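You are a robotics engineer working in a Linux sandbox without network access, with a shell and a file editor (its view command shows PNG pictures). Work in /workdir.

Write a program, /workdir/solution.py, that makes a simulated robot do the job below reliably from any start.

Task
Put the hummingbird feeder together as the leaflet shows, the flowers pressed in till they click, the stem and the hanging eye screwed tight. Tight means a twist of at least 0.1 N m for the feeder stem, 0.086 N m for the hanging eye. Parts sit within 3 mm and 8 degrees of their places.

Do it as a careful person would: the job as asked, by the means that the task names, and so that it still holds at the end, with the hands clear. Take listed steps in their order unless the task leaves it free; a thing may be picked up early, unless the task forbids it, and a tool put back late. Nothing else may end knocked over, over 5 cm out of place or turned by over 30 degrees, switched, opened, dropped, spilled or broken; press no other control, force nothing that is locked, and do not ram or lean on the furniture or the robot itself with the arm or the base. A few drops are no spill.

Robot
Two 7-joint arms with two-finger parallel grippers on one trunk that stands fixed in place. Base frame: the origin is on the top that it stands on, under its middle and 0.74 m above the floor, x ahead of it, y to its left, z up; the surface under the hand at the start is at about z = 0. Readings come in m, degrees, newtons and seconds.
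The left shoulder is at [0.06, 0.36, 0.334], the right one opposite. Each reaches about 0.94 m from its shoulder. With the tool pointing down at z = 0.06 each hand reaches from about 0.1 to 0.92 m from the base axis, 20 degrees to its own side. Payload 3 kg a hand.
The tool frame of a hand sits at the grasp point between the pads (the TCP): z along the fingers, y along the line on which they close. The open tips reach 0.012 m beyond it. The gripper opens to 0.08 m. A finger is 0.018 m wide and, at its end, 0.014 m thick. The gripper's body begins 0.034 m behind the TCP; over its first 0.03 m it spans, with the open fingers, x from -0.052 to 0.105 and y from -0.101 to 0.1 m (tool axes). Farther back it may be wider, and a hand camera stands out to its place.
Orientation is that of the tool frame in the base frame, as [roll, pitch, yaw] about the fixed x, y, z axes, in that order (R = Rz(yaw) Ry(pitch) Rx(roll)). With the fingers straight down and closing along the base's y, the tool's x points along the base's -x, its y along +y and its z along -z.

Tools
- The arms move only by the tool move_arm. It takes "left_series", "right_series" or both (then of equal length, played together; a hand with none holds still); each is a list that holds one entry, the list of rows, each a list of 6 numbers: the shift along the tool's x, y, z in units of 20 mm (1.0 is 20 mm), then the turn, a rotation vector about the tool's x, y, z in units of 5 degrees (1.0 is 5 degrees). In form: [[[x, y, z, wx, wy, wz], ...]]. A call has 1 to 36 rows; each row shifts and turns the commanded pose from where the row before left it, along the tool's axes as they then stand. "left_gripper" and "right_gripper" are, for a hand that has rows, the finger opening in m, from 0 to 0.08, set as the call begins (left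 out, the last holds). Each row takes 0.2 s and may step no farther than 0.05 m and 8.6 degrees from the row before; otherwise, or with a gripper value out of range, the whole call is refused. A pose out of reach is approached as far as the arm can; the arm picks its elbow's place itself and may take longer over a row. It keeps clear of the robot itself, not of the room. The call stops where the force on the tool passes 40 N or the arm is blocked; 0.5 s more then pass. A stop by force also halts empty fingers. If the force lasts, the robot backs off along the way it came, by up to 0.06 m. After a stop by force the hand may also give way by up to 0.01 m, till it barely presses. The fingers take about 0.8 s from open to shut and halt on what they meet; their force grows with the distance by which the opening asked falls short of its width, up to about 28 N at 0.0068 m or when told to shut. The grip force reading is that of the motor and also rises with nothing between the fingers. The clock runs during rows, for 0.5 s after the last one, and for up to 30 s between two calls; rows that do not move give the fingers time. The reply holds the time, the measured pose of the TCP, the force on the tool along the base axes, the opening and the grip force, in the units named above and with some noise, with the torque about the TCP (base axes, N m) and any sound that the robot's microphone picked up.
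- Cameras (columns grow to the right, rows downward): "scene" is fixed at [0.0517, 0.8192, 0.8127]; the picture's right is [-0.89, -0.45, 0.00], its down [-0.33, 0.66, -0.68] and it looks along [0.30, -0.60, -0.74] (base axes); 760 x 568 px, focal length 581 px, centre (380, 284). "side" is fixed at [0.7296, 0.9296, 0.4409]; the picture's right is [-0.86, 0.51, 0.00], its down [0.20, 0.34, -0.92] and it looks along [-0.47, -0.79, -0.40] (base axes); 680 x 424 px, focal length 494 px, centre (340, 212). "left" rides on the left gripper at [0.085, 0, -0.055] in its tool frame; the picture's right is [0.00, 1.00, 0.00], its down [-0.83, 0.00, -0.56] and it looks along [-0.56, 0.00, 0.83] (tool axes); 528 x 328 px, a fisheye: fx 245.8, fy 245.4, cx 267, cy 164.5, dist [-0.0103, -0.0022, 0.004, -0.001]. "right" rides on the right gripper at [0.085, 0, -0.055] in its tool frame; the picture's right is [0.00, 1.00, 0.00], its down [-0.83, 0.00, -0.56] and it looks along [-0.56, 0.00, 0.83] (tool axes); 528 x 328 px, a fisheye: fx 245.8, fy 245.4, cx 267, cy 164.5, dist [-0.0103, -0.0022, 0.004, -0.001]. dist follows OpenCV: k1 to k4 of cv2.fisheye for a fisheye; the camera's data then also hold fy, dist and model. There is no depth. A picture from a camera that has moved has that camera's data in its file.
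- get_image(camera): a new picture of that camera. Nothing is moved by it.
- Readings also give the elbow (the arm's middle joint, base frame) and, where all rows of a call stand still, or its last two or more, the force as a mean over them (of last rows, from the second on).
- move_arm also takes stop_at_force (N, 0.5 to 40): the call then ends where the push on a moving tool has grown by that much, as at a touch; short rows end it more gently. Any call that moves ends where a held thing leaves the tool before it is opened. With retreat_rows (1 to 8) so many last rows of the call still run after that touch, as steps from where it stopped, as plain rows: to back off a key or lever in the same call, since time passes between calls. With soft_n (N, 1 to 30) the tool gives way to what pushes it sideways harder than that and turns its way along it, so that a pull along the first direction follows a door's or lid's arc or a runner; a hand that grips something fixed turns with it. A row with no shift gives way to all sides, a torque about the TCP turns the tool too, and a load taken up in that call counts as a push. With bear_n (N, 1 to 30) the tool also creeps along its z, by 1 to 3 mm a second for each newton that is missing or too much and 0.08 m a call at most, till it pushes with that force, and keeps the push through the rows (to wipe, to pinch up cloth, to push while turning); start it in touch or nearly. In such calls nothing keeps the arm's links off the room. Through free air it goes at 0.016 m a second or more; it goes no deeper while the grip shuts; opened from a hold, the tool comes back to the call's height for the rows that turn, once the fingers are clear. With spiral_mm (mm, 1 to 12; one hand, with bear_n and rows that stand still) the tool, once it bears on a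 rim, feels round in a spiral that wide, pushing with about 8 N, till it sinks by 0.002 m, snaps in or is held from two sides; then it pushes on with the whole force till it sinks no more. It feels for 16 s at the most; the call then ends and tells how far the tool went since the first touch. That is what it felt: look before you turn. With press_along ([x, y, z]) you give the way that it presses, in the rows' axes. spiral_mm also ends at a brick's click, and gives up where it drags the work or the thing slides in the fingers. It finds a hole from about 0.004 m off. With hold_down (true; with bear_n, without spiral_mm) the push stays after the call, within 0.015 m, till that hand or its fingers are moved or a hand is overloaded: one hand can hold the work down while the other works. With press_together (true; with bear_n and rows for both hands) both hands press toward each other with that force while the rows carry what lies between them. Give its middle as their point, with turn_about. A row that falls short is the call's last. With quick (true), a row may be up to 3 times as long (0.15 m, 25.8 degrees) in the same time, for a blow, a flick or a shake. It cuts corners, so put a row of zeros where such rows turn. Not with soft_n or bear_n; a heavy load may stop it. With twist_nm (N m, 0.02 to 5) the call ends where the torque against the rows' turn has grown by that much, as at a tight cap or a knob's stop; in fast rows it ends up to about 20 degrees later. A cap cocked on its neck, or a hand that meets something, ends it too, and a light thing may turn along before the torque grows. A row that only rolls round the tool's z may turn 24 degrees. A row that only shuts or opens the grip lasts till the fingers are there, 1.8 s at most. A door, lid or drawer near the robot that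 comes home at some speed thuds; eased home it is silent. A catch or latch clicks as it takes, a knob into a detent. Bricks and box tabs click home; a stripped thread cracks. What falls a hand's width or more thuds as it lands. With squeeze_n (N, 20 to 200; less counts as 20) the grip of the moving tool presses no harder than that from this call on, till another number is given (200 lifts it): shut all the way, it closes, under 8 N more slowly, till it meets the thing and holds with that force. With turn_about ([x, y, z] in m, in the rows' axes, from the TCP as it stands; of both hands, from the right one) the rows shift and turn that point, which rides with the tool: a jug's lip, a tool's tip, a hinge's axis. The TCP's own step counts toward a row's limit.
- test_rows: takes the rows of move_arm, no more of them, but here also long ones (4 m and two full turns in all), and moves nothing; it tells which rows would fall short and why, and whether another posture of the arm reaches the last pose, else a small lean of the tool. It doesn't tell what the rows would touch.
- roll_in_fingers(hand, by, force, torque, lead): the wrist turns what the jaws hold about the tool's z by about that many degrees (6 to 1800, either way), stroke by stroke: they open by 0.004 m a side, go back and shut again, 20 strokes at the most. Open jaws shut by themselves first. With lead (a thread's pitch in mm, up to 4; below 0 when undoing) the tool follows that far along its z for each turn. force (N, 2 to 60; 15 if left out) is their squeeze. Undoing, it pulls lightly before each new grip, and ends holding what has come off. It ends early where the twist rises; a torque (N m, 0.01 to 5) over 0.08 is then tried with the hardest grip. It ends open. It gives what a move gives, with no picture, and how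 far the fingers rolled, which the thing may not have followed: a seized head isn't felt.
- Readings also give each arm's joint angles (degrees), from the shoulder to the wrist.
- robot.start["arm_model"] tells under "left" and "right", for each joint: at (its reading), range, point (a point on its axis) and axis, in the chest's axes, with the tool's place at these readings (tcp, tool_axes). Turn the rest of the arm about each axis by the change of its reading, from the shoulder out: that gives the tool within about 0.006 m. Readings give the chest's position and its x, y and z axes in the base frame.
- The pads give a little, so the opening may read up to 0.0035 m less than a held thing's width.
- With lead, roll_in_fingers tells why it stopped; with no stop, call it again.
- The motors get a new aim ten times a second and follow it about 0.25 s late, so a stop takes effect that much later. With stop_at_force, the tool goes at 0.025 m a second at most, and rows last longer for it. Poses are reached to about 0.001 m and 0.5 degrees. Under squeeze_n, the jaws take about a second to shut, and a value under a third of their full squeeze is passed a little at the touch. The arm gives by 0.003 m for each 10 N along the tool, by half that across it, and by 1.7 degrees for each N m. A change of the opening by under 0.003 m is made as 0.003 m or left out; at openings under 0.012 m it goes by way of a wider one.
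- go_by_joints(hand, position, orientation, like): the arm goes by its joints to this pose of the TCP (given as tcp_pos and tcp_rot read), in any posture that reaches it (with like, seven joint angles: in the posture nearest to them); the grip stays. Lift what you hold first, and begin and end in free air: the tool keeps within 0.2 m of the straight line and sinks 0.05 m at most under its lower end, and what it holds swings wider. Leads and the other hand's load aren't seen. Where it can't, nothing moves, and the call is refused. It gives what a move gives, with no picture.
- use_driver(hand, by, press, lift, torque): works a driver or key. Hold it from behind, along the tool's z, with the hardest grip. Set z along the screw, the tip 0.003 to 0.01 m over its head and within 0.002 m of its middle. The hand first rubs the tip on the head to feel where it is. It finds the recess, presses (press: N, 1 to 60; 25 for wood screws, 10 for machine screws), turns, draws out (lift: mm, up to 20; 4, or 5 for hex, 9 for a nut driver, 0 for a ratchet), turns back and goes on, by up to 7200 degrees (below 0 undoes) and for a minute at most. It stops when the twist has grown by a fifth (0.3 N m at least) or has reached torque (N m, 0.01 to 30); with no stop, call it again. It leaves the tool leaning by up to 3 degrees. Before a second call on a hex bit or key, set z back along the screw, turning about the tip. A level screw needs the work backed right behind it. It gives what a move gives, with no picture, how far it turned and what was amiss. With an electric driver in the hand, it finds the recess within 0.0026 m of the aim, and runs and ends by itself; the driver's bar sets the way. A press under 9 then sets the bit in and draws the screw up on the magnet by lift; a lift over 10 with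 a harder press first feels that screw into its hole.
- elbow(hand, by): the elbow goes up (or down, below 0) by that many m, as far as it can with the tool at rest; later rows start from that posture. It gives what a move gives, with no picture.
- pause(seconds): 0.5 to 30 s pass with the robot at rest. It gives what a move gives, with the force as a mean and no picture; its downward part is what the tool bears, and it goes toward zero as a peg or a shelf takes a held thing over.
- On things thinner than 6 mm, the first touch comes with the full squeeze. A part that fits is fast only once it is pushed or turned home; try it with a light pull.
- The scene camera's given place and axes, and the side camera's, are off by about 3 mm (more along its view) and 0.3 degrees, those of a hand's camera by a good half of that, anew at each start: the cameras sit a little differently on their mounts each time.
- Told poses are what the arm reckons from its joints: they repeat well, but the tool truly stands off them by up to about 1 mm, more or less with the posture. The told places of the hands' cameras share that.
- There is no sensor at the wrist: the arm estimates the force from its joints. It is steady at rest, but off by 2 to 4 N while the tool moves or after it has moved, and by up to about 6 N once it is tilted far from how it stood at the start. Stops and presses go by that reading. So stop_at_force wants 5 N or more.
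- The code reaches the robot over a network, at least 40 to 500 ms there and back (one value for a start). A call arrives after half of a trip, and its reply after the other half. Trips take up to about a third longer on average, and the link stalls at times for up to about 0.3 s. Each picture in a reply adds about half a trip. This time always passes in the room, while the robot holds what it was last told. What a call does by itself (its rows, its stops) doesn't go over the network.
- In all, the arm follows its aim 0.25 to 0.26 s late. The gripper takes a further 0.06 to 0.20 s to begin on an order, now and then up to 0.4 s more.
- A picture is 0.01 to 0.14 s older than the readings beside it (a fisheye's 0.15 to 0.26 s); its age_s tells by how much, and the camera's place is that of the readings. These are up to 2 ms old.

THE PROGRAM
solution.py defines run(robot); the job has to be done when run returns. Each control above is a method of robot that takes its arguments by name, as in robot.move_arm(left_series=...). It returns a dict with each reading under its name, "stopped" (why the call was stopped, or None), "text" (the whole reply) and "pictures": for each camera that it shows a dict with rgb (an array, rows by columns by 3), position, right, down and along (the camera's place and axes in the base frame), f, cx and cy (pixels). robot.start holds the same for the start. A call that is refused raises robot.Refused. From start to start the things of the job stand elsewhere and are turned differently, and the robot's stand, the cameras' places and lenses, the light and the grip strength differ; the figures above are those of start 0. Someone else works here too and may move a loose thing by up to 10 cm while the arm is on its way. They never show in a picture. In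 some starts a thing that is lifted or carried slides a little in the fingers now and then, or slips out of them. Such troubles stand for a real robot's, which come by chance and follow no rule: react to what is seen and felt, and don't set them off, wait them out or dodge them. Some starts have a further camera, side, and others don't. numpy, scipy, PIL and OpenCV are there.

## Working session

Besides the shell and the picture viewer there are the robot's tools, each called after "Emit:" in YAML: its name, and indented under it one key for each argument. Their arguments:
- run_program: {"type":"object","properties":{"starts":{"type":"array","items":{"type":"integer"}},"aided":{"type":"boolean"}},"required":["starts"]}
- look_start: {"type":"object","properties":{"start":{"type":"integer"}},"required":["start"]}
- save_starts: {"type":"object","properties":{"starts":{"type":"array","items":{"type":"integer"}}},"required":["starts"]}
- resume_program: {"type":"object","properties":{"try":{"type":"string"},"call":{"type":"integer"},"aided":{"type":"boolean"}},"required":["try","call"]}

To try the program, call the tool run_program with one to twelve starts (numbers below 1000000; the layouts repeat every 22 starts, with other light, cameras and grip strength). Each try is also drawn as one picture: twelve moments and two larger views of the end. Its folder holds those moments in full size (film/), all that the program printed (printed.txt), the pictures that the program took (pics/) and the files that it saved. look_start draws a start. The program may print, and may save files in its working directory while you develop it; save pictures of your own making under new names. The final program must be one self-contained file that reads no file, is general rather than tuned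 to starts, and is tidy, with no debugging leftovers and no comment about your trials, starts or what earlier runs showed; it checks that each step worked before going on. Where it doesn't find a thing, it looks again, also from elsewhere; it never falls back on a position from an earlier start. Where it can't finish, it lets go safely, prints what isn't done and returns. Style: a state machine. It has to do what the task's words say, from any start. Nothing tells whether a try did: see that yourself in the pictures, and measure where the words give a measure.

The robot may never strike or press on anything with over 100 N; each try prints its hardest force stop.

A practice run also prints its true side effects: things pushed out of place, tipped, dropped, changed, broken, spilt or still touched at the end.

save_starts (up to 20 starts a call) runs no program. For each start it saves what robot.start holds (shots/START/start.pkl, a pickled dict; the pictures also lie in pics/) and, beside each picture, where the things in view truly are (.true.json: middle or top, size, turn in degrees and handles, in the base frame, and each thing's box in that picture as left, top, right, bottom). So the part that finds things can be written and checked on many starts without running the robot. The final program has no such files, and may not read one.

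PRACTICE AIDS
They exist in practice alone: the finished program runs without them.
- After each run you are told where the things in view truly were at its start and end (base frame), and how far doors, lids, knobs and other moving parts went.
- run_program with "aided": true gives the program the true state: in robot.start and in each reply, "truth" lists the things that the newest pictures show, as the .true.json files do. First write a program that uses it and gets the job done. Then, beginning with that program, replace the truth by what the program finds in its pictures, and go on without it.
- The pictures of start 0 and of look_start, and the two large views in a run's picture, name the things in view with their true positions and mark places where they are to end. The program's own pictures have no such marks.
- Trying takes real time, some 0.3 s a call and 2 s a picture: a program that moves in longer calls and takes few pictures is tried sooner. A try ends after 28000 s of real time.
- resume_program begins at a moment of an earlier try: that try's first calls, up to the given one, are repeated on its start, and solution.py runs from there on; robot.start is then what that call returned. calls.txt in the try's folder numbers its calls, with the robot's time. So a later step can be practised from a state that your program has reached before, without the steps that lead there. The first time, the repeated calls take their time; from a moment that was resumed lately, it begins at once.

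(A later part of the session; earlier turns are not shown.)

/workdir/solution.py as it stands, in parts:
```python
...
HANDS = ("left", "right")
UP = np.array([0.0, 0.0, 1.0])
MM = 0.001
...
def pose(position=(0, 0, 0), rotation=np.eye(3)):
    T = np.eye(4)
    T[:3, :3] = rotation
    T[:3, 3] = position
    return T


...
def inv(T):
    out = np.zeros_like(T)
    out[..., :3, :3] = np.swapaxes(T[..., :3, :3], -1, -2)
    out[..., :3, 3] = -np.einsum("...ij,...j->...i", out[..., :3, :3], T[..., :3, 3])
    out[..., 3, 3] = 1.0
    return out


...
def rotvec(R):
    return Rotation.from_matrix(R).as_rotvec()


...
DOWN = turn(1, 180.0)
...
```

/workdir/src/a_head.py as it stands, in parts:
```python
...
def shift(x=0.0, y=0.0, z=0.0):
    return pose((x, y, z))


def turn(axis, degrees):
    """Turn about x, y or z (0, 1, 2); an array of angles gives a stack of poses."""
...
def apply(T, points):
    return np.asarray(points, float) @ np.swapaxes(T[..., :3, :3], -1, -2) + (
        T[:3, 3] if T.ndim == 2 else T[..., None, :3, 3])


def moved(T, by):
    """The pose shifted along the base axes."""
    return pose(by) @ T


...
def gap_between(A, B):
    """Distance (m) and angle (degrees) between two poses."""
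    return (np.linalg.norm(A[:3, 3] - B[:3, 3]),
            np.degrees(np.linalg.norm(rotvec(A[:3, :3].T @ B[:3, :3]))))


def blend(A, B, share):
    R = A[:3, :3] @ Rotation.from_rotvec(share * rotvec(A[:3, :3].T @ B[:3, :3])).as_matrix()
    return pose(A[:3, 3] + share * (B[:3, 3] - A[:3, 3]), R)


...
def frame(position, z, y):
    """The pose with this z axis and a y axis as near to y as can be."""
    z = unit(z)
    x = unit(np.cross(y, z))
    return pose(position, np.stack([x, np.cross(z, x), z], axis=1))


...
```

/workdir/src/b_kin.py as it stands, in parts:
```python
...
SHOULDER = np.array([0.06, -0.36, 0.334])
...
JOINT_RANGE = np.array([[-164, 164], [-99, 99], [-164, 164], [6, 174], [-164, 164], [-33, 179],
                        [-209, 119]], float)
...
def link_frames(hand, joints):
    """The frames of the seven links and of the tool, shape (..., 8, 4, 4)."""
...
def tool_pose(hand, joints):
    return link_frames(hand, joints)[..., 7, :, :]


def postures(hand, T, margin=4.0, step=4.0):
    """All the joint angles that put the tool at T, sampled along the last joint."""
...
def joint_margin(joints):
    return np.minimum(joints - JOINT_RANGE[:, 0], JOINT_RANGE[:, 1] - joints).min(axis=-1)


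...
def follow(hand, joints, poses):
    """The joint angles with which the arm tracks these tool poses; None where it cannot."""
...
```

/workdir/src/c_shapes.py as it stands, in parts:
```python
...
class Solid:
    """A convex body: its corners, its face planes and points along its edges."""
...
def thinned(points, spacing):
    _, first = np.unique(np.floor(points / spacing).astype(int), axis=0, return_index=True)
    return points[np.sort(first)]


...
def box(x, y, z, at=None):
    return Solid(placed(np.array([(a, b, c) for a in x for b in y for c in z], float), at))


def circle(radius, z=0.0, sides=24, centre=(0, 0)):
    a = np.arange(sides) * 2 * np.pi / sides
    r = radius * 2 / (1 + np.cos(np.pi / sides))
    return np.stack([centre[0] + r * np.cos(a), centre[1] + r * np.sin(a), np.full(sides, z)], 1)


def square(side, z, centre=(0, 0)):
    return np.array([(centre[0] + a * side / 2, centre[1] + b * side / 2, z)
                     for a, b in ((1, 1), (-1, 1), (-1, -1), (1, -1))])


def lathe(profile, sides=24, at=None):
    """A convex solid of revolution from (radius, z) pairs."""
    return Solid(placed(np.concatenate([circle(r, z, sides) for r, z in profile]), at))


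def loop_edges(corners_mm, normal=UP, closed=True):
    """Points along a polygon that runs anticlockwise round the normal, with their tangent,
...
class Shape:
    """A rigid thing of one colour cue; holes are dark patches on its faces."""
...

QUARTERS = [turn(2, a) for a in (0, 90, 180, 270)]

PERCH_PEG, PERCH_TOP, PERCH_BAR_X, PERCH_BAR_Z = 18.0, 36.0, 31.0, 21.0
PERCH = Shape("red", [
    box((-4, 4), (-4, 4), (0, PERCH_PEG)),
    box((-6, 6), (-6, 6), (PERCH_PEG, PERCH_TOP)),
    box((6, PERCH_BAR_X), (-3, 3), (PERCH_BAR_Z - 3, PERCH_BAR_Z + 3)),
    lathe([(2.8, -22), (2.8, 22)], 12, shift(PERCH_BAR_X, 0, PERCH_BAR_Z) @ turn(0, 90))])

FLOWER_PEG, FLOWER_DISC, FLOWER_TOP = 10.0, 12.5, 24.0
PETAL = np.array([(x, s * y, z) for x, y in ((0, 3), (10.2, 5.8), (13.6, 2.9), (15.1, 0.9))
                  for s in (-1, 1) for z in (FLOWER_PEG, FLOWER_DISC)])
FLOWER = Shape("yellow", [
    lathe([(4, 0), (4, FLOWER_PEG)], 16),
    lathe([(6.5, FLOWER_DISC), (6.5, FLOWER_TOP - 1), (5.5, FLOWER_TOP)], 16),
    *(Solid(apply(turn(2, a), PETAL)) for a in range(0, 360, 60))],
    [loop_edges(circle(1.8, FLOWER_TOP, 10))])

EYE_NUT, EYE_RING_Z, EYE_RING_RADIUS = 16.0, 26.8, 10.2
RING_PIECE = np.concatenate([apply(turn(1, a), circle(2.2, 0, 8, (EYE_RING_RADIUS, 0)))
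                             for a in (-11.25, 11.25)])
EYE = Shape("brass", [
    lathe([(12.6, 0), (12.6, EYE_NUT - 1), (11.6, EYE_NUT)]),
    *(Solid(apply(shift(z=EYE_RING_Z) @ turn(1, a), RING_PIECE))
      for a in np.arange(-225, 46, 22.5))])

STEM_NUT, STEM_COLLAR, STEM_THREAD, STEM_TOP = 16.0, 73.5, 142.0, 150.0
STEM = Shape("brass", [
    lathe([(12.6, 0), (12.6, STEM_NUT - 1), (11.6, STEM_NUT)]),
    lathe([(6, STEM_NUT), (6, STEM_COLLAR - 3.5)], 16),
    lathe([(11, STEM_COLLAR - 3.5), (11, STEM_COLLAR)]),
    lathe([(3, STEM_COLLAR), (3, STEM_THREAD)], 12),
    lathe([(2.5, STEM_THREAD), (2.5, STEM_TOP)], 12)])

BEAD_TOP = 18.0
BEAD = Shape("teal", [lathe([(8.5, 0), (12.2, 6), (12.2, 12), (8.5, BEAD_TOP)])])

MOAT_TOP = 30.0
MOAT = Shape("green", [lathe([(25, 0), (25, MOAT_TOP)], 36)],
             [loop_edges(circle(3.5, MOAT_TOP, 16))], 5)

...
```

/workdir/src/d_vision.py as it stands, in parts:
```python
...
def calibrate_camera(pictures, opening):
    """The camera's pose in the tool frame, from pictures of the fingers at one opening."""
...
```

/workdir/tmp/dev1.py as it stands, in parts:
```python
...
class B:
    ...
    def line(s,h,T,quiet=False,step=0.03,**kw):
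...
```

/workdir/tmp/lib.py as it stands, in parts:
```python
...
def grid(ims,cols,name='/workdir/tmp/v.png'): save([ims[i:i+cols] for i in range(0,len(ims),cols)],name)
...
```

View /workdir/tmp/v.png

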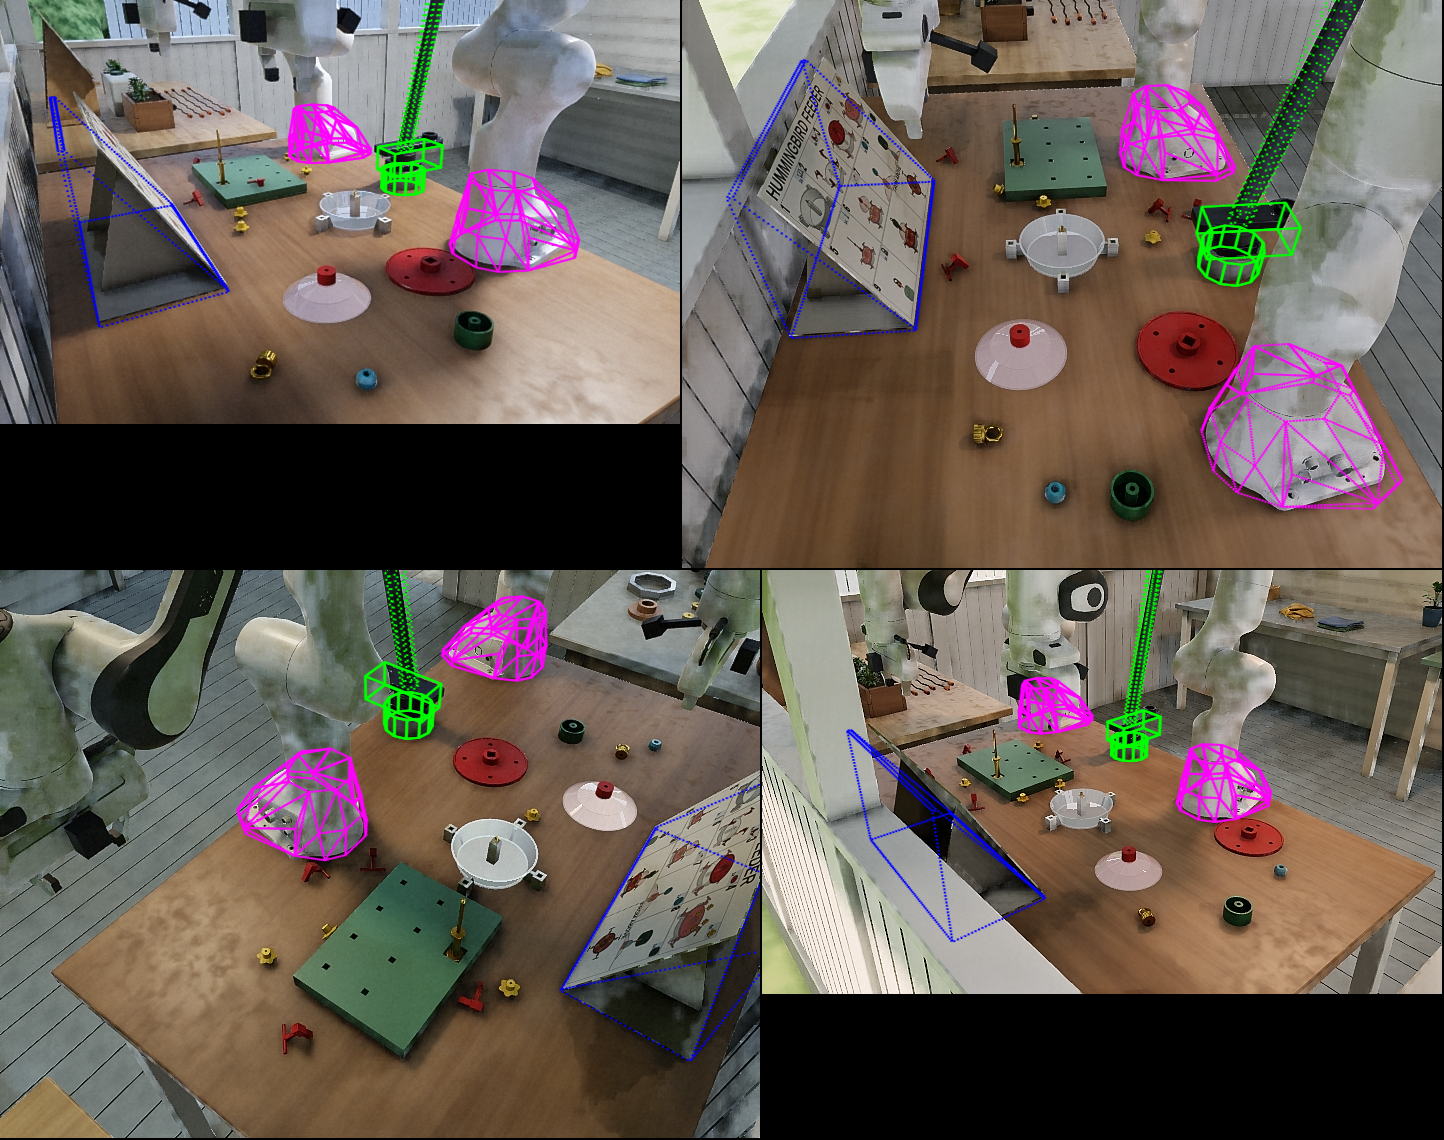

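```bash
cd /workdir; python - <<'E'
import re
s=open('src/c_shapes.py').read()
i=s.index('QUARTERS = ')
s=s[:i]+'''QUARTERS = [turn(2, a) for a in (0, 90, 180, 270)]

PERCH_PEG, PERCH_TOP, PERCH_BAR_X, PERCH_BAR_Z = 18.2, 35.8, 30.0, 23.0
PERCH = Shape("red", [
    Solid(np.concatenate([square(6, 0), square(8.3, 1.8), square(8.3, PERCH_PEG)])),
    box((-6.1, 6.1), (-6.1, 6.1), (PERCH_PEG, PERCH_TOP)),
    box((6, PERCH_BAR_X), (-2.9, 2.9), (PERCH_BAR_Z - 2.9, PERCH_BAR_Z + 2.9)),
    lathe([(2.9, -22), (2.9, 22)], 12, shift(PERCH_BAR_X, 0, PERCH_BAR_Z) @ turn(0, 90))])

FLOWER_PEG, FLOWER_DISC, FLOWER_TOP = 10.5, 13.0, 24.0
PETAL = np.array([(x, s * y, z) for x, y in ((0, 3), (10.2, 6.4), (14.4, 2.6), (15.3, 0.9))
                  for s in (-1, 1) for z in (FLOWER_PEG, FLOWER_DISC)])
FLOWER = Shape("yellow", [
    lathe([(3, 0), (4, 1.5), (4, FLOWER_PEG)], 16),
    lathe([(6.7, FLOWER_DISC), (6.7, FLOWER_TOP - 1), (5.7, FLOWER_TOP)], 16),
    *(Solid(apply(turn(2, a), PETAL)) for a in range(0, 360, 60))],
    [loop_edges(circle(1.8, FLOWER_TOP, 10))])

EYE_NUT, EYE_RING_Z, EYE_RING_RADIUS = 14.5, 25.4, 11.0
RING_PIECE = np.concatenate([apply(turn(1, a), circle(2.1, 0, 8, (EYE_RING_RADIUS, 0)))
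                             for a in (-11.25, 11.25)])
EYE = Shape("brass", [
    lathe([(12, 0), (12, EYE_NUT - 0.7), (11.3, EYE_NUT)]),
    *(Solid(apply(shift(z=EYE_RING_Z) @ turn(1, a), RING_PIECE))
      for a in np.arange(-225, 46, 22.5))])

STEM_NUT, STEM_COLLAR, STEM_THREAD, STEM_TOP = 16.4, 72.2, 141.8, 150.0
STEM = Shape("brass", [
    lathe([(13, 0), (13, STEM_NUT - 1), (12, STEM_NUT)]),
    lathe([(5.8, STEM_NUT), (5.8, STEM_COLLAR - 3.3)], 16),
    lathe([(10.7, STEM_COLLAR - 3.3), (10.7, STEM_COLLAR)]),
    lathe([(2.9, STEM_COLLAR), (2.9, STEM_THREAD)], 12),
    lathe([(2.5, STEM_THREAD), (2.5, STEM_TOP)], 12)])

BEAD_TOP = 18.0
BEAD = Shape("teal", [lathe([(8.4, 0), (11.3, 3.5), (12.4, 7), (12.4, 11), (11.3, 14.5),
                             (8.4, BEAD_TOP)])])

MOAT_RIM, MOAT_TOP = 28.0, 30.0
MOAT = Shape("green", [lathe([(25.2, 0), (26.1, MOAT_RIM)], 36),
                       lathe([(8, MOAT_RIM), (8, MOAT_TOP)], 16)], spacing=5)

GUARD_DOME, GUARD_TOP = 28.3, 48.0
GUARD = Shape("red", [lathe([(14.9, GUARD_DOME), (14.9, GUARD_TOP)], 32)],
              [loop_edges(circle(3.5, GUARD_TOP, 16))], 7,
              [lathe([(70, 0), (45, 19), (14, GUARD_DOME - 0.5)], 32)])

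COVER_PLATE, COVER_TOP, PORT_RADIUS = 6.1, 22.0, 53.0
COVER = Shape("red", [
    lathe([(76.3, 0), (76.3, COVER_PLATE)], 64), lathe([(17, COVER_PLATE), (17, COVER_TOP)], 32)],
    [loop_edges(square(16.9, COVER_TOP)),
     *(loop_edges(apply(Q, circle(4.45, COVER_PLATE, 16, (PORT_RADIUS, 0)))) for Q in QUARTERS)], 7)

SOCKET_RADIUS, SOCKET_TOP, BASIN_RIM, POST_TOP, STUD_TOP = 90.1, 28.0, 33.8, 56.0, 64.0
STUD = Shape("brass", [lathe([(2.5, POST_TOP), (2.5, STUD_TOP)], 12)])
BASIN = Shape("pale", [
    lathe([(63, 0), (75.1, BASIN_RIM)], 64),
    *(box((SOCKET_RADIUS - 9, SOCKET_RADIUS + 9), (-9, 9), (0, SOCKET_TOP), Q) for Q in QUARTERS),
    *(box((60, SOCKET_RADIUS - 9), (-3.2, 3.2), (2, SOCKET_TOP - 2), Q) for Q in QUARTERS)],
    [loop_edges(apply(Q, square(8.8, SOCKET_TOP, (SOCKET_RADIUS, 0)))) for Q in QUARTERS], 6,
    [box((-8, 8), (-8, 8), (BASIN_RIM, POST_TOP)), *STUD.solids])

BLOCK_TOP = 26.0
BLOCK = Shape("green", [box((-103, 103), (-140, 140), (0, BLOCK_TOP))], spacing=12)

LEAFLET_DEPTH = 193.0
LEAFLET = Shape("pale", [Solid([(x, y, z) for y in (-210, 210) for x, z in (
    (0, 0), (0, 4), (150, 265), (155, 265), (LEAFLET_DEPTH, 0))])], spacing=30)
'''
open('src/c_shapes.py','w').write(s)
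E
cat > src/e_room.py <<'E'


# --------------------------------------------------------------------------------------------
# The room: what stands where, and how much space the robot has
# --------------------------------------------------------------------------------------------

WIDE_OPEN = 0.08
HORIZON = 0.05

FOOT = Shape("pale", [Solid([(x, s * y, z) for s in (-1, 1) for x, y, z in (
    (72, 30, 0), (50, 62, 0), (0, 85, 0), (-110, 97, 0), (-155, 70, 0), (-155, 70, 15),
    (-110, 97, 15), (-110, 60, 85), (72, 25, 60), (40, 60, 60), (0, 75, 60), (55, 22, 142),
    (22, 55, 142), (-22, 55, 142), (-55, 22, 142))])], spacing=50)
MAST = Shape("dark", [lathe([(52, 0), (52, 48)], 12), box((-90, 55), (-35, 35), (48, 105)),
                      Solid(np.concatenate([circle(20, 100, 8), circle(20, 900, 8, (-148, 0))]))],
             spacing=50)
FIXTURES = [(MAST, np.eye(4)), *((FOOT, shift(SHOULDER[0], y)) for y in (-0.36, 0.36))]

# Balls (x, y, z, radius in mm) that cover each link of the right arm, in the link's frame.
LINK_BALLS = [
    [(0, 0, -170, 60), (0, 0, -120, 62), (0, -30, -55, 62), (0, -70, 0, 62), (0, -20, 0, 62)],
    [(0, 0, 30, 62), (0, 0, 70, 62), (0, -60, 30, 60), (0, -120, 0, 62), (0, -170, 0, 62)],
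    [(0, 0, -100, 62), (20, 10, -50, 58), (82, 60, 0, 56), (82, 20, 0, 56)],
    [(0, 0, 20, 56), (0, 0, 60, 56), (-45, 30, 30, 56), (-82, 60, 0, 58), (-82, 100, 0, 60)],
    [(0, 0, -220, 60), (0, 50, -180, 50), (0, 80, -140, 36), (0, 85, -105, 36), (0, 88, -65, 38),
     (0, 72, 0, 58), (0, 45, 0, 58)],
    [(0, 0, 0, 52), (45, 0, 0, 50), (88, 30, 0, 52), (88, -10, 0, 50)],
    [(0, 0, 70, 50), (0, 58, 82, 32), (0, -58, 82, 32)]]
SIDEWAYS = (1, 2, 1, 2, 1, 2, 1)
BALL_LINK = np.repeat(np.arange(7), [len(balls) for balls in LINK_BALLS])
ARM_BALLS = {"right": np.concatenate(LINK_BALLS) * MM}
ARM_BALLS["left"] = ARM_BALLS["right"] * (1, -1, 1, 1)
ARM_BALLS["left"][np.arange(len(BALL_LINK)), np.take(SIDEWAYS, BALL_LINK)] *= -1

PALM = Shape("pale", [
    Solid([(s * x, t * y, z) for s in (-1, 1) for t in (-1, 1) for x, y, z in
           ((20, 98, -34), (23, 102, -40), (31, 102, -100))]),
    box((-54, -25), (-17, 17), (-82, -44)), box((75, 112), (-17, 17), (-85, -47)),
    Solid([(x, y, z) for y in (-8, 8) for x, z in ((28, -98), (28, -80), (80, -78), (80, -60))]),
    lathe([(45, -150), (45, -100)], 12)], spacing=9)
PALM_BALLS = np.array([*((0, y, -54, 28) for y in range(-80, 81, 20)),
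                       *((0, y, -78, 36) for y in range(-72, 73, 24)),
                       (-38, 0, -63, 28), (93, 0, -66, 30), (52, 0, -80, 17)]) * MM
FINGER = Shape("dark", [
    box((-9, 9), (0, 14), (-7, 12)),
    Solid([(x, y, z) for x in (-10, 10) for y, z in ((3, -7), (16, -7), (3, -34), (27, -34))])],
    spacing=3.5)
FINGER_BALLS = np.array([(0, 7, 2, 14), (0, 13, -20, 18)]) * MM


def finger_poses(opening):
    return [turn(2, a) @ shift(y=opening / 2) for a in (0, 180)]


def hand_shapes(T, opening):
    return [(PALM, T), *((FINGER, T @ F) for F in finger_poses(opening))]


def as_balls(points, radius):
    return np.column_stack([points, np.full(len(points), radius)])


def carried(T, balls):
    """The balls where this pose, or each of a stack of poses, puts them."""
    centres = apply(T, balls[:, :3])
    return np.concatenate([centres, np.broadcast_to(balls[:, 3:], centres.shape[:-1] + (1,))], -1)


def hand_skin(opening):
    """Points all over the hand; those of the palm carry a margin."""
    return np.concatenate([as_balls(PALM.cloud, 4 * MM),
                           *(as_balls(apply(F, FINGER.cloud), 0) for F in finger_poses(opening))])


def robot_balls(hand, joints, opening, load=None):
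    """The balls of the arm, and those of the hand with its load (shape, pose in the tool)."""
    frames = link_frames(hand, joints)
    arm = [carried(frames[..., link, :, :], ARM_BALLS[hand][BALL_LINK == link])
           for link in range(7)]
    balls = [PALM_BALLS, *(carried(F, FINGER_BALLS) for F in finger_poses(opening))]
    if load:
        balls.append(as_balls(apply(load[1], thinned(load[0].cloud, 0.02)), 8 * MM))
    return np.concatenate(arm, axis=-2), carried(frames[..., 7, :, :], np.concatenate(balls))


def ball_gap(a, b):
    """The least gap between two sets of balls."""
    square_sum = (np.sum(a[..., :3] ** 2, axis=-1)[..., :, None]
                  + np.sum(b[..., :3] ** 2, axis=-1)[..., None, :])
    apart = np.sqrt(np.maximum(square_sum - 2 * a[..., :3] @ np.swapaxes(b[..., :3], -1, -2), 0))
    return (apart - a[..., :, None, 3] - b[..., None, :, 3]).min(axis=(-1, -2))


def shape_gap(balls, obstacles):
    """The least gap between the balls and any of the (shape, pose) pairs, up to the horizon."""
    centres, radii = balls[..., :3].reshape(-1, 3), balls[..., 3].reshape(-1)
    gap = np.full(len(radii), HORIZON)
    low, high = centres.min(axis=0), centres.max(axis=0)
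    reach = HORIZON + radii.max()
    for shape, T in obstacles:
        corners = apply(T, shape.corners)
        start, end = corners.min(axis=0) - reach, corners.max(axis=0) + reach
        if (start < high).all() and (end > low).all():
            near = np.flatnonzero(((centres > start) & (centres < end)).all(axis=1))
            if len(near):
                gap[near] = np.minimum(
                    gap[near], shape.distance(apply(inv(T), centres[near])) - radii[near])
    return gap.reshape(balls.shape[:-1]).min(axis=-1)


class Space:
    """The obstacles that one arm has to keep clear of."""

    def __init__(self, hand, obstacles, wall, other_arm, other_hand):
        self.hand, self.obstacles, self.wall = hand, list(obstacles), wall
        self.other_arm, self.other_hand = other_arm, list(other_hand)

    def room_gap(self, balls, more=()):
        level = np.minimum(balls[..., 2], self.wall - balls[..., 0]) - balls[..., 3]
        return np.minimum(level.min(axis=-1),
                          shape_gap(balls, FIXTURES + self.obstacles + self.other_hand + list(more)))

    def hand_gap(self, poses, opening, more=()):
        """The space round the hand itself, to about a millimetre."""
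        return self.room_gap(carried(np.asarray(poses), hand_skin(opening)), more)

    def arm_gap(self, joints, opening, load=None, whole=True):
        """The space round the arm, roughly; unless whole, the hand may come close to things."""
        arm, hand = robot_balls(self.hand, joints, opening, load)
        moving, wrist = arm[..., BALL_LINK >= 2, :], arm[..., BALL_LINK >= 5, :]
        both = np.concatenate([moving, hand], axis=-2)
        return np.min([self.room_gap(both) if whole else self.room_gap(moving) - 0.01,
                       ball_gap(both, self.other_arm) - 0.01,
                       ball_gap(hand, arm[..., BALL_LINK <= 4, :]),
                       ball_gap(wrist, arm[..., BALL_LINK <= 1, :])], axis=0)
E
cat > src/f_plan.py <<'E'


# --------------------------------------------------------------------------------------------
# Postures and ways
# --------------------------------------------------------------------------------------------

TRAVEL_GAP = 0.02


def between(A, B, step=0.02, turn_step=8.0):
    """The poses along the straight way from A to B, without A."""
    distance, degrees = gap_between(A, B)
    count = int(max(distance / step, degrees / turn_step)) + 1
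    return [blend(A, B, k / count) for k in range(1, count + 1)]


def posture_cost(joints):
    """Low for postures that are far from the joints' limits and from a flip of the wrist."""
    return (0.002 * np.maximum(25 - joint_margin(joints), 0) ** 2
            + 0.003 * np.maximum(20 - joints[..., 5], 0) ** 2
            + 0.006 * np.abs(joints[..., 2]) + 0.003 * np.abs(joints[..., 4])
            + 0.01 * np.maximum(np.abs(joints[..., 0]) - 90, 0))


class Reach:
    """The posture in which the arm starts on a straight way, and what it costs."""

    def __init__(self, joints, cost):
        self.joints, self.cost = joints, cost


def find_reach(space, now, start, ends, opening, load=None, extra_cost=None):
    """A posture at the start pose, in free air, from which the tool can go straight through the
    end poses. None if there is none."""
    options = postures(space.hand, start)
    if not len(options):
        return None
    cost = posture_cost(options) + 0.003 * np.abs(options - now).max(axis=1)
    if extra_cost:
        cost += extra_cost(options)
    order = np.argsort(cost)[:60]
    options, cost = options[order], cost[order]
    gap = space.arm_gap(options, opening, load)
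    cost = np.where(gap > 0.004, cost + 20 * np.maximum(0.03 - gap, 0), np.inf)
    poses = [T for A, B in zip([start] + ends, ends) for T in between(A, B, 0.03, 15)]
    for _ in range(4):
        best = np.argmin(cost)
        if np.isinf(cost[best]):
            break
        if not poses:
            return Reach(options[best], cost[best])
        track = follow(space.hand, options[best], poses)
        if track is not None and space.arm_gap(track, opening, whole=False).min() > 0.004:
            return Reach(options[best], cost[best] + posture_cost(track).max())
        cost[np.abs(options - options[best]).max(axis=1) < 15] = np.inf
    return None


def find_route(space, start, goal, opening, load=None):
    """Postures that lead from start to goal in free air, the goal last. None if there are none."""
    hand, random = space.hand, np.random.default_rng(0)
    ends = np.array([start, goal])
    end_gaps = space.arm_gap(ends, opening, load)

    def free(a, b):
        count = int(np.abs(b - a).max() / 2.5) + 2
        steps = np.linspace(a, b, count)
        near = np.abs(steps[:, None] - ends).max(axis=2)
        needed = np.minimum(TRAVEL_GAP, (end_gaps - 0.003 + 0.001 * near).min(axis=1))
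        return all((space.arm_gap(steps[k::4], opening, load) > needed[k::4]).all()
                   for k in (2, 0, 1, 3) if k < count)

    def raised(joints):
        T = tool_pose(hand, joints)
        track = follow(hand, joints, [moved(T, UP * z) for z in np.arange(0.03, 0.31, 0.03)])
        return [] if track is None else list(track[2::3])

    if free(start, goal):
        return [goal]
    trees = [[[end]] + [[end, q] for q in raised(end) if free(end, q)] for end in ends]
    pairs = sorted(((a, b) for a in trees[0] for b in trees[1]), key=lambda p: len(p[0] + p[1]))
    way = next((a + b[::-1] for a, b in pairs if free(a[-1], b[-1])), None)
    for attempt in range(300):
        if way:
            break
        side = attempt % 2
        aim = np.clip((start + goal) / 2 + random.normal(0, 25 + attempt / 6, 7),
                      JOINT_RANGE[:, 0] + 10, JOINT_RANGE[:, 1] - 10)
        branch = min(trees[side], key=lambda path: np.linalg.norm(path[-1] - aim))
        aim = branch[-1] + (aim - branch[-1]) * min(1, 40 / np.abs(aim - branch[-1]).max())
        if free(branch[-1], aim):
            trees[side].append(branch + [aim])
            other = min(trees[1 - side], key=lambda path: np.linalg.norm(path[-1] - aim))
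            if free(aim, other[-1]):
                way = (branch + [aim] + other[::-1])[::1 - 2 * side]
    if not way:
        return None
    route, at = [], 0
    while at < len(way) - 1:
        at = next((k for k in range(len(way) - 1, at + 1, -1) if free(way[at], way[k])), at + 1)
        route.append(way[at])
    return route


def short_legs(hand, start, goal):
    """Cuts a move of the joints into legs on which the tool strays little from a straight line."""
    points = tool_pose(hand, np.linspace(start, goal, 11))[:, :3, 3]
    stray = np.linalg.norm(points - np.linspace(points[0], points[-1], 11), axis=1).max()
    if stray < 0.12 and min(points[0, 2], points[-1, 2]) - points[:, 2].min() < 0.03:
        return [goal]
    middle = (start + goal) / 2
    return short_legs(hand, start, middle) + short_legs(hand, middle, goal)
E
python - <<'E'
exec(open('/workdir/tmp/lib.py').read())
print(len(hand_skin(0.08)))
import itertools
for n in range(0,40):
    s=start(n); print(n,[np.round(s[h+'_tcp_pos'],2).tolist() for h in HANDS],[np.round(s[h+'_tcp_rot']).tolist() for h in HANDS],list(s['pictures'])[:], s['left_finger_gap']) if n%4==0 else 0
print(min(start(n)[h+'_tcp_pos'][2] for n in range(40) for h in HANDS))
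E
```

```text
3574
0 [[0.46, 0.32, 0.34], [0.52, -0.12, 0.34]] [[180.0, 0.0, 180.0], [-180.0, 0.0, 180.0]] ['scene', 'right', 'left', 'side'] 0.0801
4 [[0.53, 0.32, 0.34], [0.6, -0.16, 0.29]] [[180.0, 0.0, -180.0], [-180.0, 0.0, -180.0]] ['scene', 'right', 'left', 'side'] 0.0801
8 [[0.48, 0.03, 0.33], [0.53, -0.44, 0.3]] [[180.0, 0.0, -180.0], [180.0, 0.0, -180.0]] ['scene', 'right', 'left', 'side'] 0.0801
12 [[0.54, -0.02, 0.31], [0.07, -0.78, 0.3]] [[180.0, 0.0, 180.0], [-180.0, 0.0, -180.0]] ['scene', 'right', 'left', 'side'] 0.08
16 [[0.46, 0.38, 0.33], [0.58, -0.07, 0.31]] [[-180.0, 0.0, -180.0], [-180.0, 0.0, -180.0]] ['scene', 'right', 'left', 'side'] 0.08
20 [[0.56, 0.31, 0.26], [0.6, -0.25, 0.28]] [[-180.0, 0.0, -180.0], [-180.0, -0.0, -180.0]] ['scene', 'right', 'left', 'side'] 0.0799
24 [[0.55, 0.0, 0.29], [0.49, -0.36, 0.35]] [[180.0, 0.0, 180.0], [180.0, 0.0, -180.0]] ['scene', 'right', 'left', 'side'] 0.08
28 [[0.5, 0.27, 0.34], [0.6, -0.18, 0.26]] [[-180.0, 0.0, -180.0], [-180.0, 0.0, 180.0]] ['scene', 'right', 'left', 'side'] 0.08
32 [[0.64, 0.11, 0.29], [0.55, -0.38, 0.25]] [[-180.0, 0.0, 180.0], [-180.0, 0.0, 180.0]] ['scene', 'right', 'left', 'side'] 0.08
36 [[0.55, 0.09, 0.3], [0.47, -0.42, 0.29]] [[180.0, 0.0, -180.0], [180.0, 0.0, -180.0]] ['scene', 'right', 'left', 'side'] 0.0799
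0.2448
```

```bash
cd /workdir; cat > src/k_arms.py <<'E'


# --------------------------------------------------------------------------------------------
# The robot's controls, in poses
# --------------------------------------------------------------------------------------------

STILL = [0.0] * 6


class Setback(Exception):
    """A step did not work out; the state machine decides what to try next."""


class Arms:
    """Sends moves and keeps the newest readings."""

    def __init__(self, robot):
        self.robot, self.reply = robot, robot.start
        self.readings = dict(robot.start)
        self.aim = {hand: self.tool(hand) for hand in HANDS}
        self.mount = {hand: calibrate_camera([robot.start["pictures"][hand]], self.opening(hand))[0]
                      for hand in HANDS}

    def call(self, control, **arguments):
        try:
            self.reply = getattr(self.robot, control)(**arguments)
        except self.robot.Refused as refusal:
            raise Setback(f"{control} was refused: {refusal}") from None
        self.readings.update(self.reply)
        return self.reply

    def tool(self, hand):
        R = Rotation.from_euler("xyz", self.readings[hand + "_tcp_rot"], degrees=True).as_matrix()
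        return pose(self.readings[hand + "_tcp_pos"], R)

    def joints(self, hand):
        return np.array(self.readings[hand + "_joint angles"], float)

    def opening(self, hand):
        return float(np.clip(self.readings[hand + "_finger_gap"], 0, WIDE_OPEN))

    def force(self, hand):
        return np.array(self.readings[hand + "_ft_force"], float)

    def play(self, hand, poses, opening=None, **options):
        """Takes the tool through these poses; tells whether the move ran to its end."""
        rows = []
        for A, B in zip([self.aim[hand]] + poses, poses):
            D = inv(A) @ B
            rows.append([*(D[:3, 3] / 0.02), *(np.degrees(rotvec(D[:3, :3])) / 5)])
        if opening is not None:
            options[hand + "_gripper"] = float(np.clip(opening, 0, WIDE_OPEN))
        reply = self.call("move_arm", **{hand + "_series": [np.round(rows, 5).tolist()]}, **options)
        self.aim[hand] = self.tool(hand) if reply["stopped"] else poses[-1]
        return not reply["stopped"]

    def line(self, hand, T, step=0.03, **options):
        distance = gap_between(self.aim[hand], T)[0]
        return self.play(hand, between(self.aim[hand], T, max(step, distance / 30)), **options)

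    def grip(self, hand, opening, **options):
        self.play(hand, [self.aim[hand]], opening, **options)

    def swing(self, hand, joints):
        """Goes to this posture by the joints; tells whether the move ran to its end."""
        T = tool_pose(hand, joints)
        reply = self.call("go_by_joints", hand=hand, position=T[:3, 3].tolist(),
                          orientation=Rotation.from_matrix(T[:3, :3]).as_euler("xyz", True).tolist(),
                          like=np.asarray(joints).tolist())
        self.aim[hand] = self.tool(hand) if reply["stopped"] else T
        return not reply["stopped"]

    def picture(self, hand):
        return self.call("get_image", camera=hand)["pictures"][hand]
E
cat > tmp/build.sh <<'E'
#!/bin/bash
# usage: build.sh [extra files] -> solution.py
cd /workdir; cat src/[a-y]_*.py "$@" > solution.py; python -m py_compile solution.py && wc -l solution.py
E
chmod +x tmp/build.sh
cat > tmp/x_survey.py <<'E'
import pickle,time
np.set_printoptions(precision=2,suppress=True,linewidth=200)
UNKNOWN=[(Shape("pale",[box((130,800),(-900,900),(0,160)),Solid([(x,y,z) for y in(-900,900) for x,z in((520,0),(640,270),(800,270),(800,0))])],spacing=200),np.eye(4))]
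def other(h): return HANDS[h=='left']
def space(a,h,obst=UNKNOWN):
    o=other(h)
    return Space(h,obst,0.76,robot_balls(o,a.joints(o),a.opening(o))[0],hand_shapes(a.tool(o),a.opening(o)))
def err(a,h):
    D=inv(a.aim[h])@a.tool(h); return np.r_[(a.tool(h)-a.aim[h])[:3,3]*1000,np.degrees(rotvec(D[:3,:3]))]
def goto(a,h,T):
    t0=time.process_time()
    sp=space(a,h); r=find_reach(sp,a.joints(h),T,[],0.08)
    if r is None: print('no reach',h,T[:3,3]); return False
    route=find_route(sp,a.joints(h),r.joints,0.08)
    if route is None: print('no route',h,T[:3,3]); return False
    t=a.readings['t'];t1=time.process_time()-t0;n=0
    for q in route:
        for leg in short_legs(h,a.joints(h),q): a.swing(h,leg);n+=1
    print('go',h,r.joints.round(),'legs',len(route),n,'dt %.1f cpu %.2f'%(a.readings['t']-t,t1),err(a,h),a.reply['stopped'])
    return True
def run(robot):
    a=Arms(robot); shots=[]
    def snap(h,pic=None):
        pic=pic or a.picture(h)
        shots.append(dict(pic=pic,hand=h,pose={k:a.tool(k) for k in HANDS},q={k:a.joints(k) for k in HANDS},gap={k:a.opening(k) for k in HANDS},mount=a.mount[h]))
    for h in HANDS: snap(h,robot.start['pictures'][h])
    for h in HANDS:
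        T=a.tool(h); a.line(h,moved(T,[0,0,0.4-T[2,3]])); print('line',err(a,h))
    def cam(x,y,pitch,yaw=0): return pose([x,y,0.46])@turn(2,yaw)@turn(1,34.25-pitch)@DOWN@pose(rotation=CAMERA_MOUNT[:3,:3])@inv(CAMERA_MOUNT)
    for h,x,y,p in [('right',.3,-.58,4),('left',.3,.58,4),('right',.42,-.36,6),('right',.28,-.14,4),('right',.42,0.02,6),('right',.33,-.5,30),('left',.42,.36,6),('left',.28,.14,4)]:
        if goto(a,h,cam(x,y,p)): snap(h); print('   after',err(a,h))
    pickle.dump(shots,open('shots.pkl','wb'))
E
tmp/build.sh tmp/x_survey.py
```

```text
979 solution.py
```

Emit:
run_program:
  starts: [0,12]

```text
start 0: the program ran to its end; ended at 23 s after 18 calls; force stops 0; side effects: none; picture: runs/007_start0/film.png
truly, at the start (base frame, m): feeder basin middle [0.214, 0.117, 0.032], turned -170.0 degrees; feeder cover middle [0.22, 0.371, 0.011], turned -176.0 degrees; perch middle [0.338, -0.113, 0.026], turned -90.0 degrees; perch middle [0.484, -0.134, 0.009], turned -71.0 degrees; perch middle [0.408, -0.377, 0.009], turned -153.0 degrees; perch middle [0.342, -0.37, 0.014], turned 53.0 degrees; rain guard middle [0.411, 0.348, 0.024], turned -76.0 degrees; bead middle [0.464, 0.543, 0.009], turned 73.0 degrees; ant moat middle [0.287, 0.542, 0.015], turned -139.0 degrees; feeding flower middle [0.447, 0.06, 0.012], turned 130.0 degrees; feeding flower middle [0.176, -0.184, 0.012], turned 155.0 degrees; feeding flower middle [0.169, -0.317, 0.012], turned -168.0 degrees; feeding flower middle [0.424, -0.007, 0.012], turned -10.0 degrees; feeder stem middle [0.408, -0.168, 0.081], turned -90.0 degrees; hanging eye middle [0.567, 0.463, 0.012], turned 135.0 degrees; leaflet middle [0.631, 0.032, 0.133], turned -91.0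 degrees
truly, at the end (base frame, m): feeder basin middle [0.214, 0.117, 0.032], turned -170.0 degrees; feeder cover middle [0.22, 0.371, 0.011], turned -176.0 degrees; perch middle [0.338, -0.113, 0.026], turned -90.0 degrees; perch middle [0.484, -0.134, 0.009], turned -71.0 degrees; perch middle [0.408, -0.377, 0.009], turned -153.0 degrees; perch middle [0.342, -0.37, 0.014], turned 53.0 degrees; rain guard middle [0.411, 0.348, 0.024], turned -76.0 degrees; bead middle [0.464, 0.543, 0.009], turned 73.0 degrees; ant moat middle [0.287, 0.542, 0.015], turned -139.0 degrees; feeding flower middle [0.447, 0.06, 0.012], turned 130.0 degrees; feeding flower middle [0.176, -0.184, 0.012], turned 155.0 degrees; feeding flower middle [0.169, -0.317, 0.012], turned -168.0 degrees; feeding flower middle [0.424, -0.007, 0.012], turned -10.0 degrees; feeder stem middle [0.408, -0.168, 0.081], turned -90.0 degrees; hanging eye middle [0.567, 0.463, 0.012], turned 135.0 degrees; leaflet middle [0.631, 0.032, 0.133], turned -91.0 degrees
line [-0.3 -0.1  0.9 -0.  -0.1 -0.1]
line [-0.5 -0.2 -0.4  0.   0.   0. ]
go right [-21. -18.  -7. 130. -16.  95. -25.] legs 1 1 dt 2.0 cpu 0.01 [-1.02 -1.    0.13 -0.15 -0.35 -0.09] None
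   after [-1.02 -1.    0.13 -0.15 -0.35 -0.09]
go left [-21. -18.  -7. 130. -16.  95. -25.] legs 1 1 dt 2.5 cpu 0.01 [-0.02 -0.4   0.43 -0.2  -0.05  0.17] None
   after [-0.02 -0.4   0.43 -0.2  -0.05  0.17]
go right [-10.  -7.  10. 119.   1.  97.  -1.] legs 1 1 dt 2.4 cpu 0.01 [-0.44 -1.    0.18 -0.1   0.05  0.  ] None
   after [-0.44 -1.    0.18 -0.1   0.05  0.  ]
go right [ 27. -21.   4. 133.  16.  94.  27.] legs 1 1 dt 2.8 cpu 0.01 [ 0.18  0.1   0.13 -0.1  -0.15 -0.17] None
   after [ 0.18  0.1   0.13 -0.1  -0.15 -0.17]
go right [37. 15. -1. 92. 17. 97. 35.] legs 1 1 dt 2.4 cpu 0.01 [ 0.36  0.3  -0.02  0.1   0.25 -0.18] None
   after [ 0.36  0.3  -0.02  0.1   0.25 -0.18]
go right [-22. -30.   1. 138.  -1.  76. -21.] legs 1 1 dt 2.8 cpu 0.01 [ 0.41 -0.5   0.25 -0.11 -0.15  0.1 ] None
   after [ 0.41 -0.5   0.25 -0.11 -0.15  0.1 ]
go left [-10.  -7.  10. 119.   1.  97.  -1.] legs 1 1 dt 2.3 cpu 0.01 [-0.44  1.   -0.22 -0.15 -0.05 -0.09] None
   after [-0.44  1.   -0.22 -0.15 -0.05 -0.09]
go left [ 27. -21.   4. 133.  16.  94.  27.] legs 1 1 dt 2.9 cpu 0.01 [ 0.78  0.3  -0.07 -0.1   0.05  0.17] None
   after [ 0.78  0.3  -0.07 -0.1   0.05  0.17]

start 12: the program ran to its end; ended at 29 s after 19 calls; force stops 0; side effects: none; picture: runs/007_start12/film.png
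truly, at the start (base frame, m): feeder basin middle [0.353, -0.25, 0.032], turned -2.0 degrees; feeder cover middle [0.213, -0.01, 0.011], turned 29.0 degrees; perch middle [0.466, -0.508, 0.014], turned 101.0 degrees; perch middle [0.295, -0.709, 0.009], turned -135.0 degrees; perch middle [0.119, -0.461, 0.009], turned 75.0 degrees; perch middle [0.185, -0.377, 0.009], turned -54.0 degrees; rain guard middle [0.448, 0.003, 0.024], turned -87.0 degrees; bead middle [0.471, 0.235, 0.009], turned 145.0 degrees; ant moat middle [0.31, 0.169, 0.015], turned -127.0 degrees; feeding flower middle [0.361, -0.112, 0.012], turned -118.0 degrees; feeding flower middle [0.502, -0.465, 0.012], turned 73.0 degrees; feeding flower middle [0.223, -0.545, 0.014], turned -122.0 degrees; feeding flower middle [0.172, -0.636, 0.012], turned -114.0 degrees; feeder stem middle [0.408, -0.468, 0.081], turned -90.0 degrees; hanging eye middle [0.422, 0.177, 0.012], turned -166.0 degrees; leaflet middle [0.657, -0.205, 0.133], turned -89.0 degrees
truly, at the end (base frame, m): feeder basin middle [0.353, -0.25, 0.032], turned -2.0 degrees; feeder cover middle [0.213, -0.01, 0.011], turned 29.0 degrees; perch middle [0.466, -0.508, 0.014], turned 101.0 degrees; perch middle [0.295, -0.709, 0.009], turned -135.0 degrees; perch middle [0.119, -0.461, 0.009], turned 75.0 degrees; perch middle [0.185, -0.377, 0.009], turned -54.0 degrees; rain guard middle [0.448, 0.003, 0.024], turned -87.0 degrees; bead middle [0.471, 0.235, 0.009], turned 145.0 degrees; ant moat middle [0.31, 0.169, 0.015], turned -127.0 degrees; feeding flower middle [0.361, -0.112, 0.012], turned -118.0 degrees; feeding flower middle [0.502, -0.465, 0.012], turned 73.0 degrees; feeding flower middle [0.223, -0.545, 0.014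], turned -122.0 degrees; feeding flower middle [0.172, -0.636, 0.012], turned -114.0 degrees; feeder stem middle [0.408, -0.468, 0.081], turned -90.0 degrees; hanging eye middle [0.422, 0.177, 0.012], turned -166.0 degrees; drying block middle [0.335, -0.505, 0.013], turned -90.0 degrees
line [-0.5  0.1  0.5  0.   0.   0. ]
line [-0.5  0.4 -0.3  0.   0.   0. ]
go right [-39. -18.   9. 130. -12.  94. -29.] legs 1 1 dt 2.6 cpu 0.01 [ 0.78  0.5  -0.27  0.05  0.15  0.26] None
   after [ 0.78  0.5  -0.27  0.05  0.15  0.26]
go left [-21. -18.  -7. 130. -16.  95. -25.] legs 1 2 dt 5.1 cpu 0.01 [-0.22 -0.2   0.53  0.1   0.05 -0.  ] None
   after [-0.22 -0.2   0.53  0.1   0.05 -0.  ]
go right [-10.  -7.  10. 119.   1.  97.  -1.] legs 1 1 dt 2.3 cpu 0.01 [-0.24  0.6  -0.32  0.35  0.05  0.09] None
   after [-0.24  0.6  -0.32  0.35  0.05  0.09]
go right [ 27. -21.   4. 133.  16.  94.  27.] legs 1 1 dt 2.5 cpu 0.01 [-0.52  0.1   0.13  0.25 -0.15 -0.09] None
   after [-0.52  0.1   0.13  0.25 -0.15 -0.09]
go right [37. 15. -1. 92. 17. 97. 35.] legs 1 1 dt 2.7 cpu 0.01 [-0.44  0.1  -0.22  0.29  0.15 -0.18] None
   after [-0.44  0.1  -0.22  0.29  0.15 -0.18]
go right [-22. -30.   1. 138.  -1.  76. -21.] legs 1 1 dt 3.9 cpu 0.01 [ 0.71  0.7  -0.05  0.09 -0.05  0.2 ] None
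   after [ 0.71  0.7  -0.05  0.09 -0.05  0.2 ]
go left [-10.  -7.  10. 119.   1.  97.  -1.] legs 1 1 dt 2.9 cpu 0.01 [-0.04  1.3  -0.02 -0.01 -0.05 -0.18] None
   after [-0.04  1.3  -0.02 -0.01 -0.05 -0.18]
go left [ 27. -21.   4. 133.  16.  94.  27.] legs 1 1 dt 3.5 cpu 0.01 [ 0.28  0.3   0.03  0.   -0.05 -0.  ] None
   after [ 0.28  0.3   0.03  0.   -0.05 -0.  ]
```

```bash
cd /workdir; cat > tmp/t6.py <<'E'
exec(open('tmp/lib.py').read())
S=pickle.load(open('runs/007_start12/shots.pkl','rb'))
print({k:v for k,v in S[3]['pic'].items() if k!='rgb'})
grid([s['pic']['rgb'] for s in S[1:]],3)
E
python tmp/t6.py; cat runs/007_start12/calls.txt | cut -c1-250 | head -8
```

```text
{'position': array([0.3  , 0.579, 0.461]), 'right': array([-0.   ,  1.   ,  0.001]), 'down': array([0.998, 0.   , 0.067]), 'along': array([ 0.067,  0.001, -0.998]), 'f': 245.8, 'cx': 267.0, 'cy': 164.5, 'fy': 245.4, 'dist': array([-0.01 , -0.002,  0.004, -0.001]), 'model': 'fisheye', 'age_s': 0.257}
1 1.7 s move_arm
2 3.3 s move_arm
3 5.9 s go_by_joints
4 6.2 s get_image
5 8.9 s go_by_joints
6 11.0 s go_by_joints
7 11.3 s get_image
8 13.3 s go_by_joints
```

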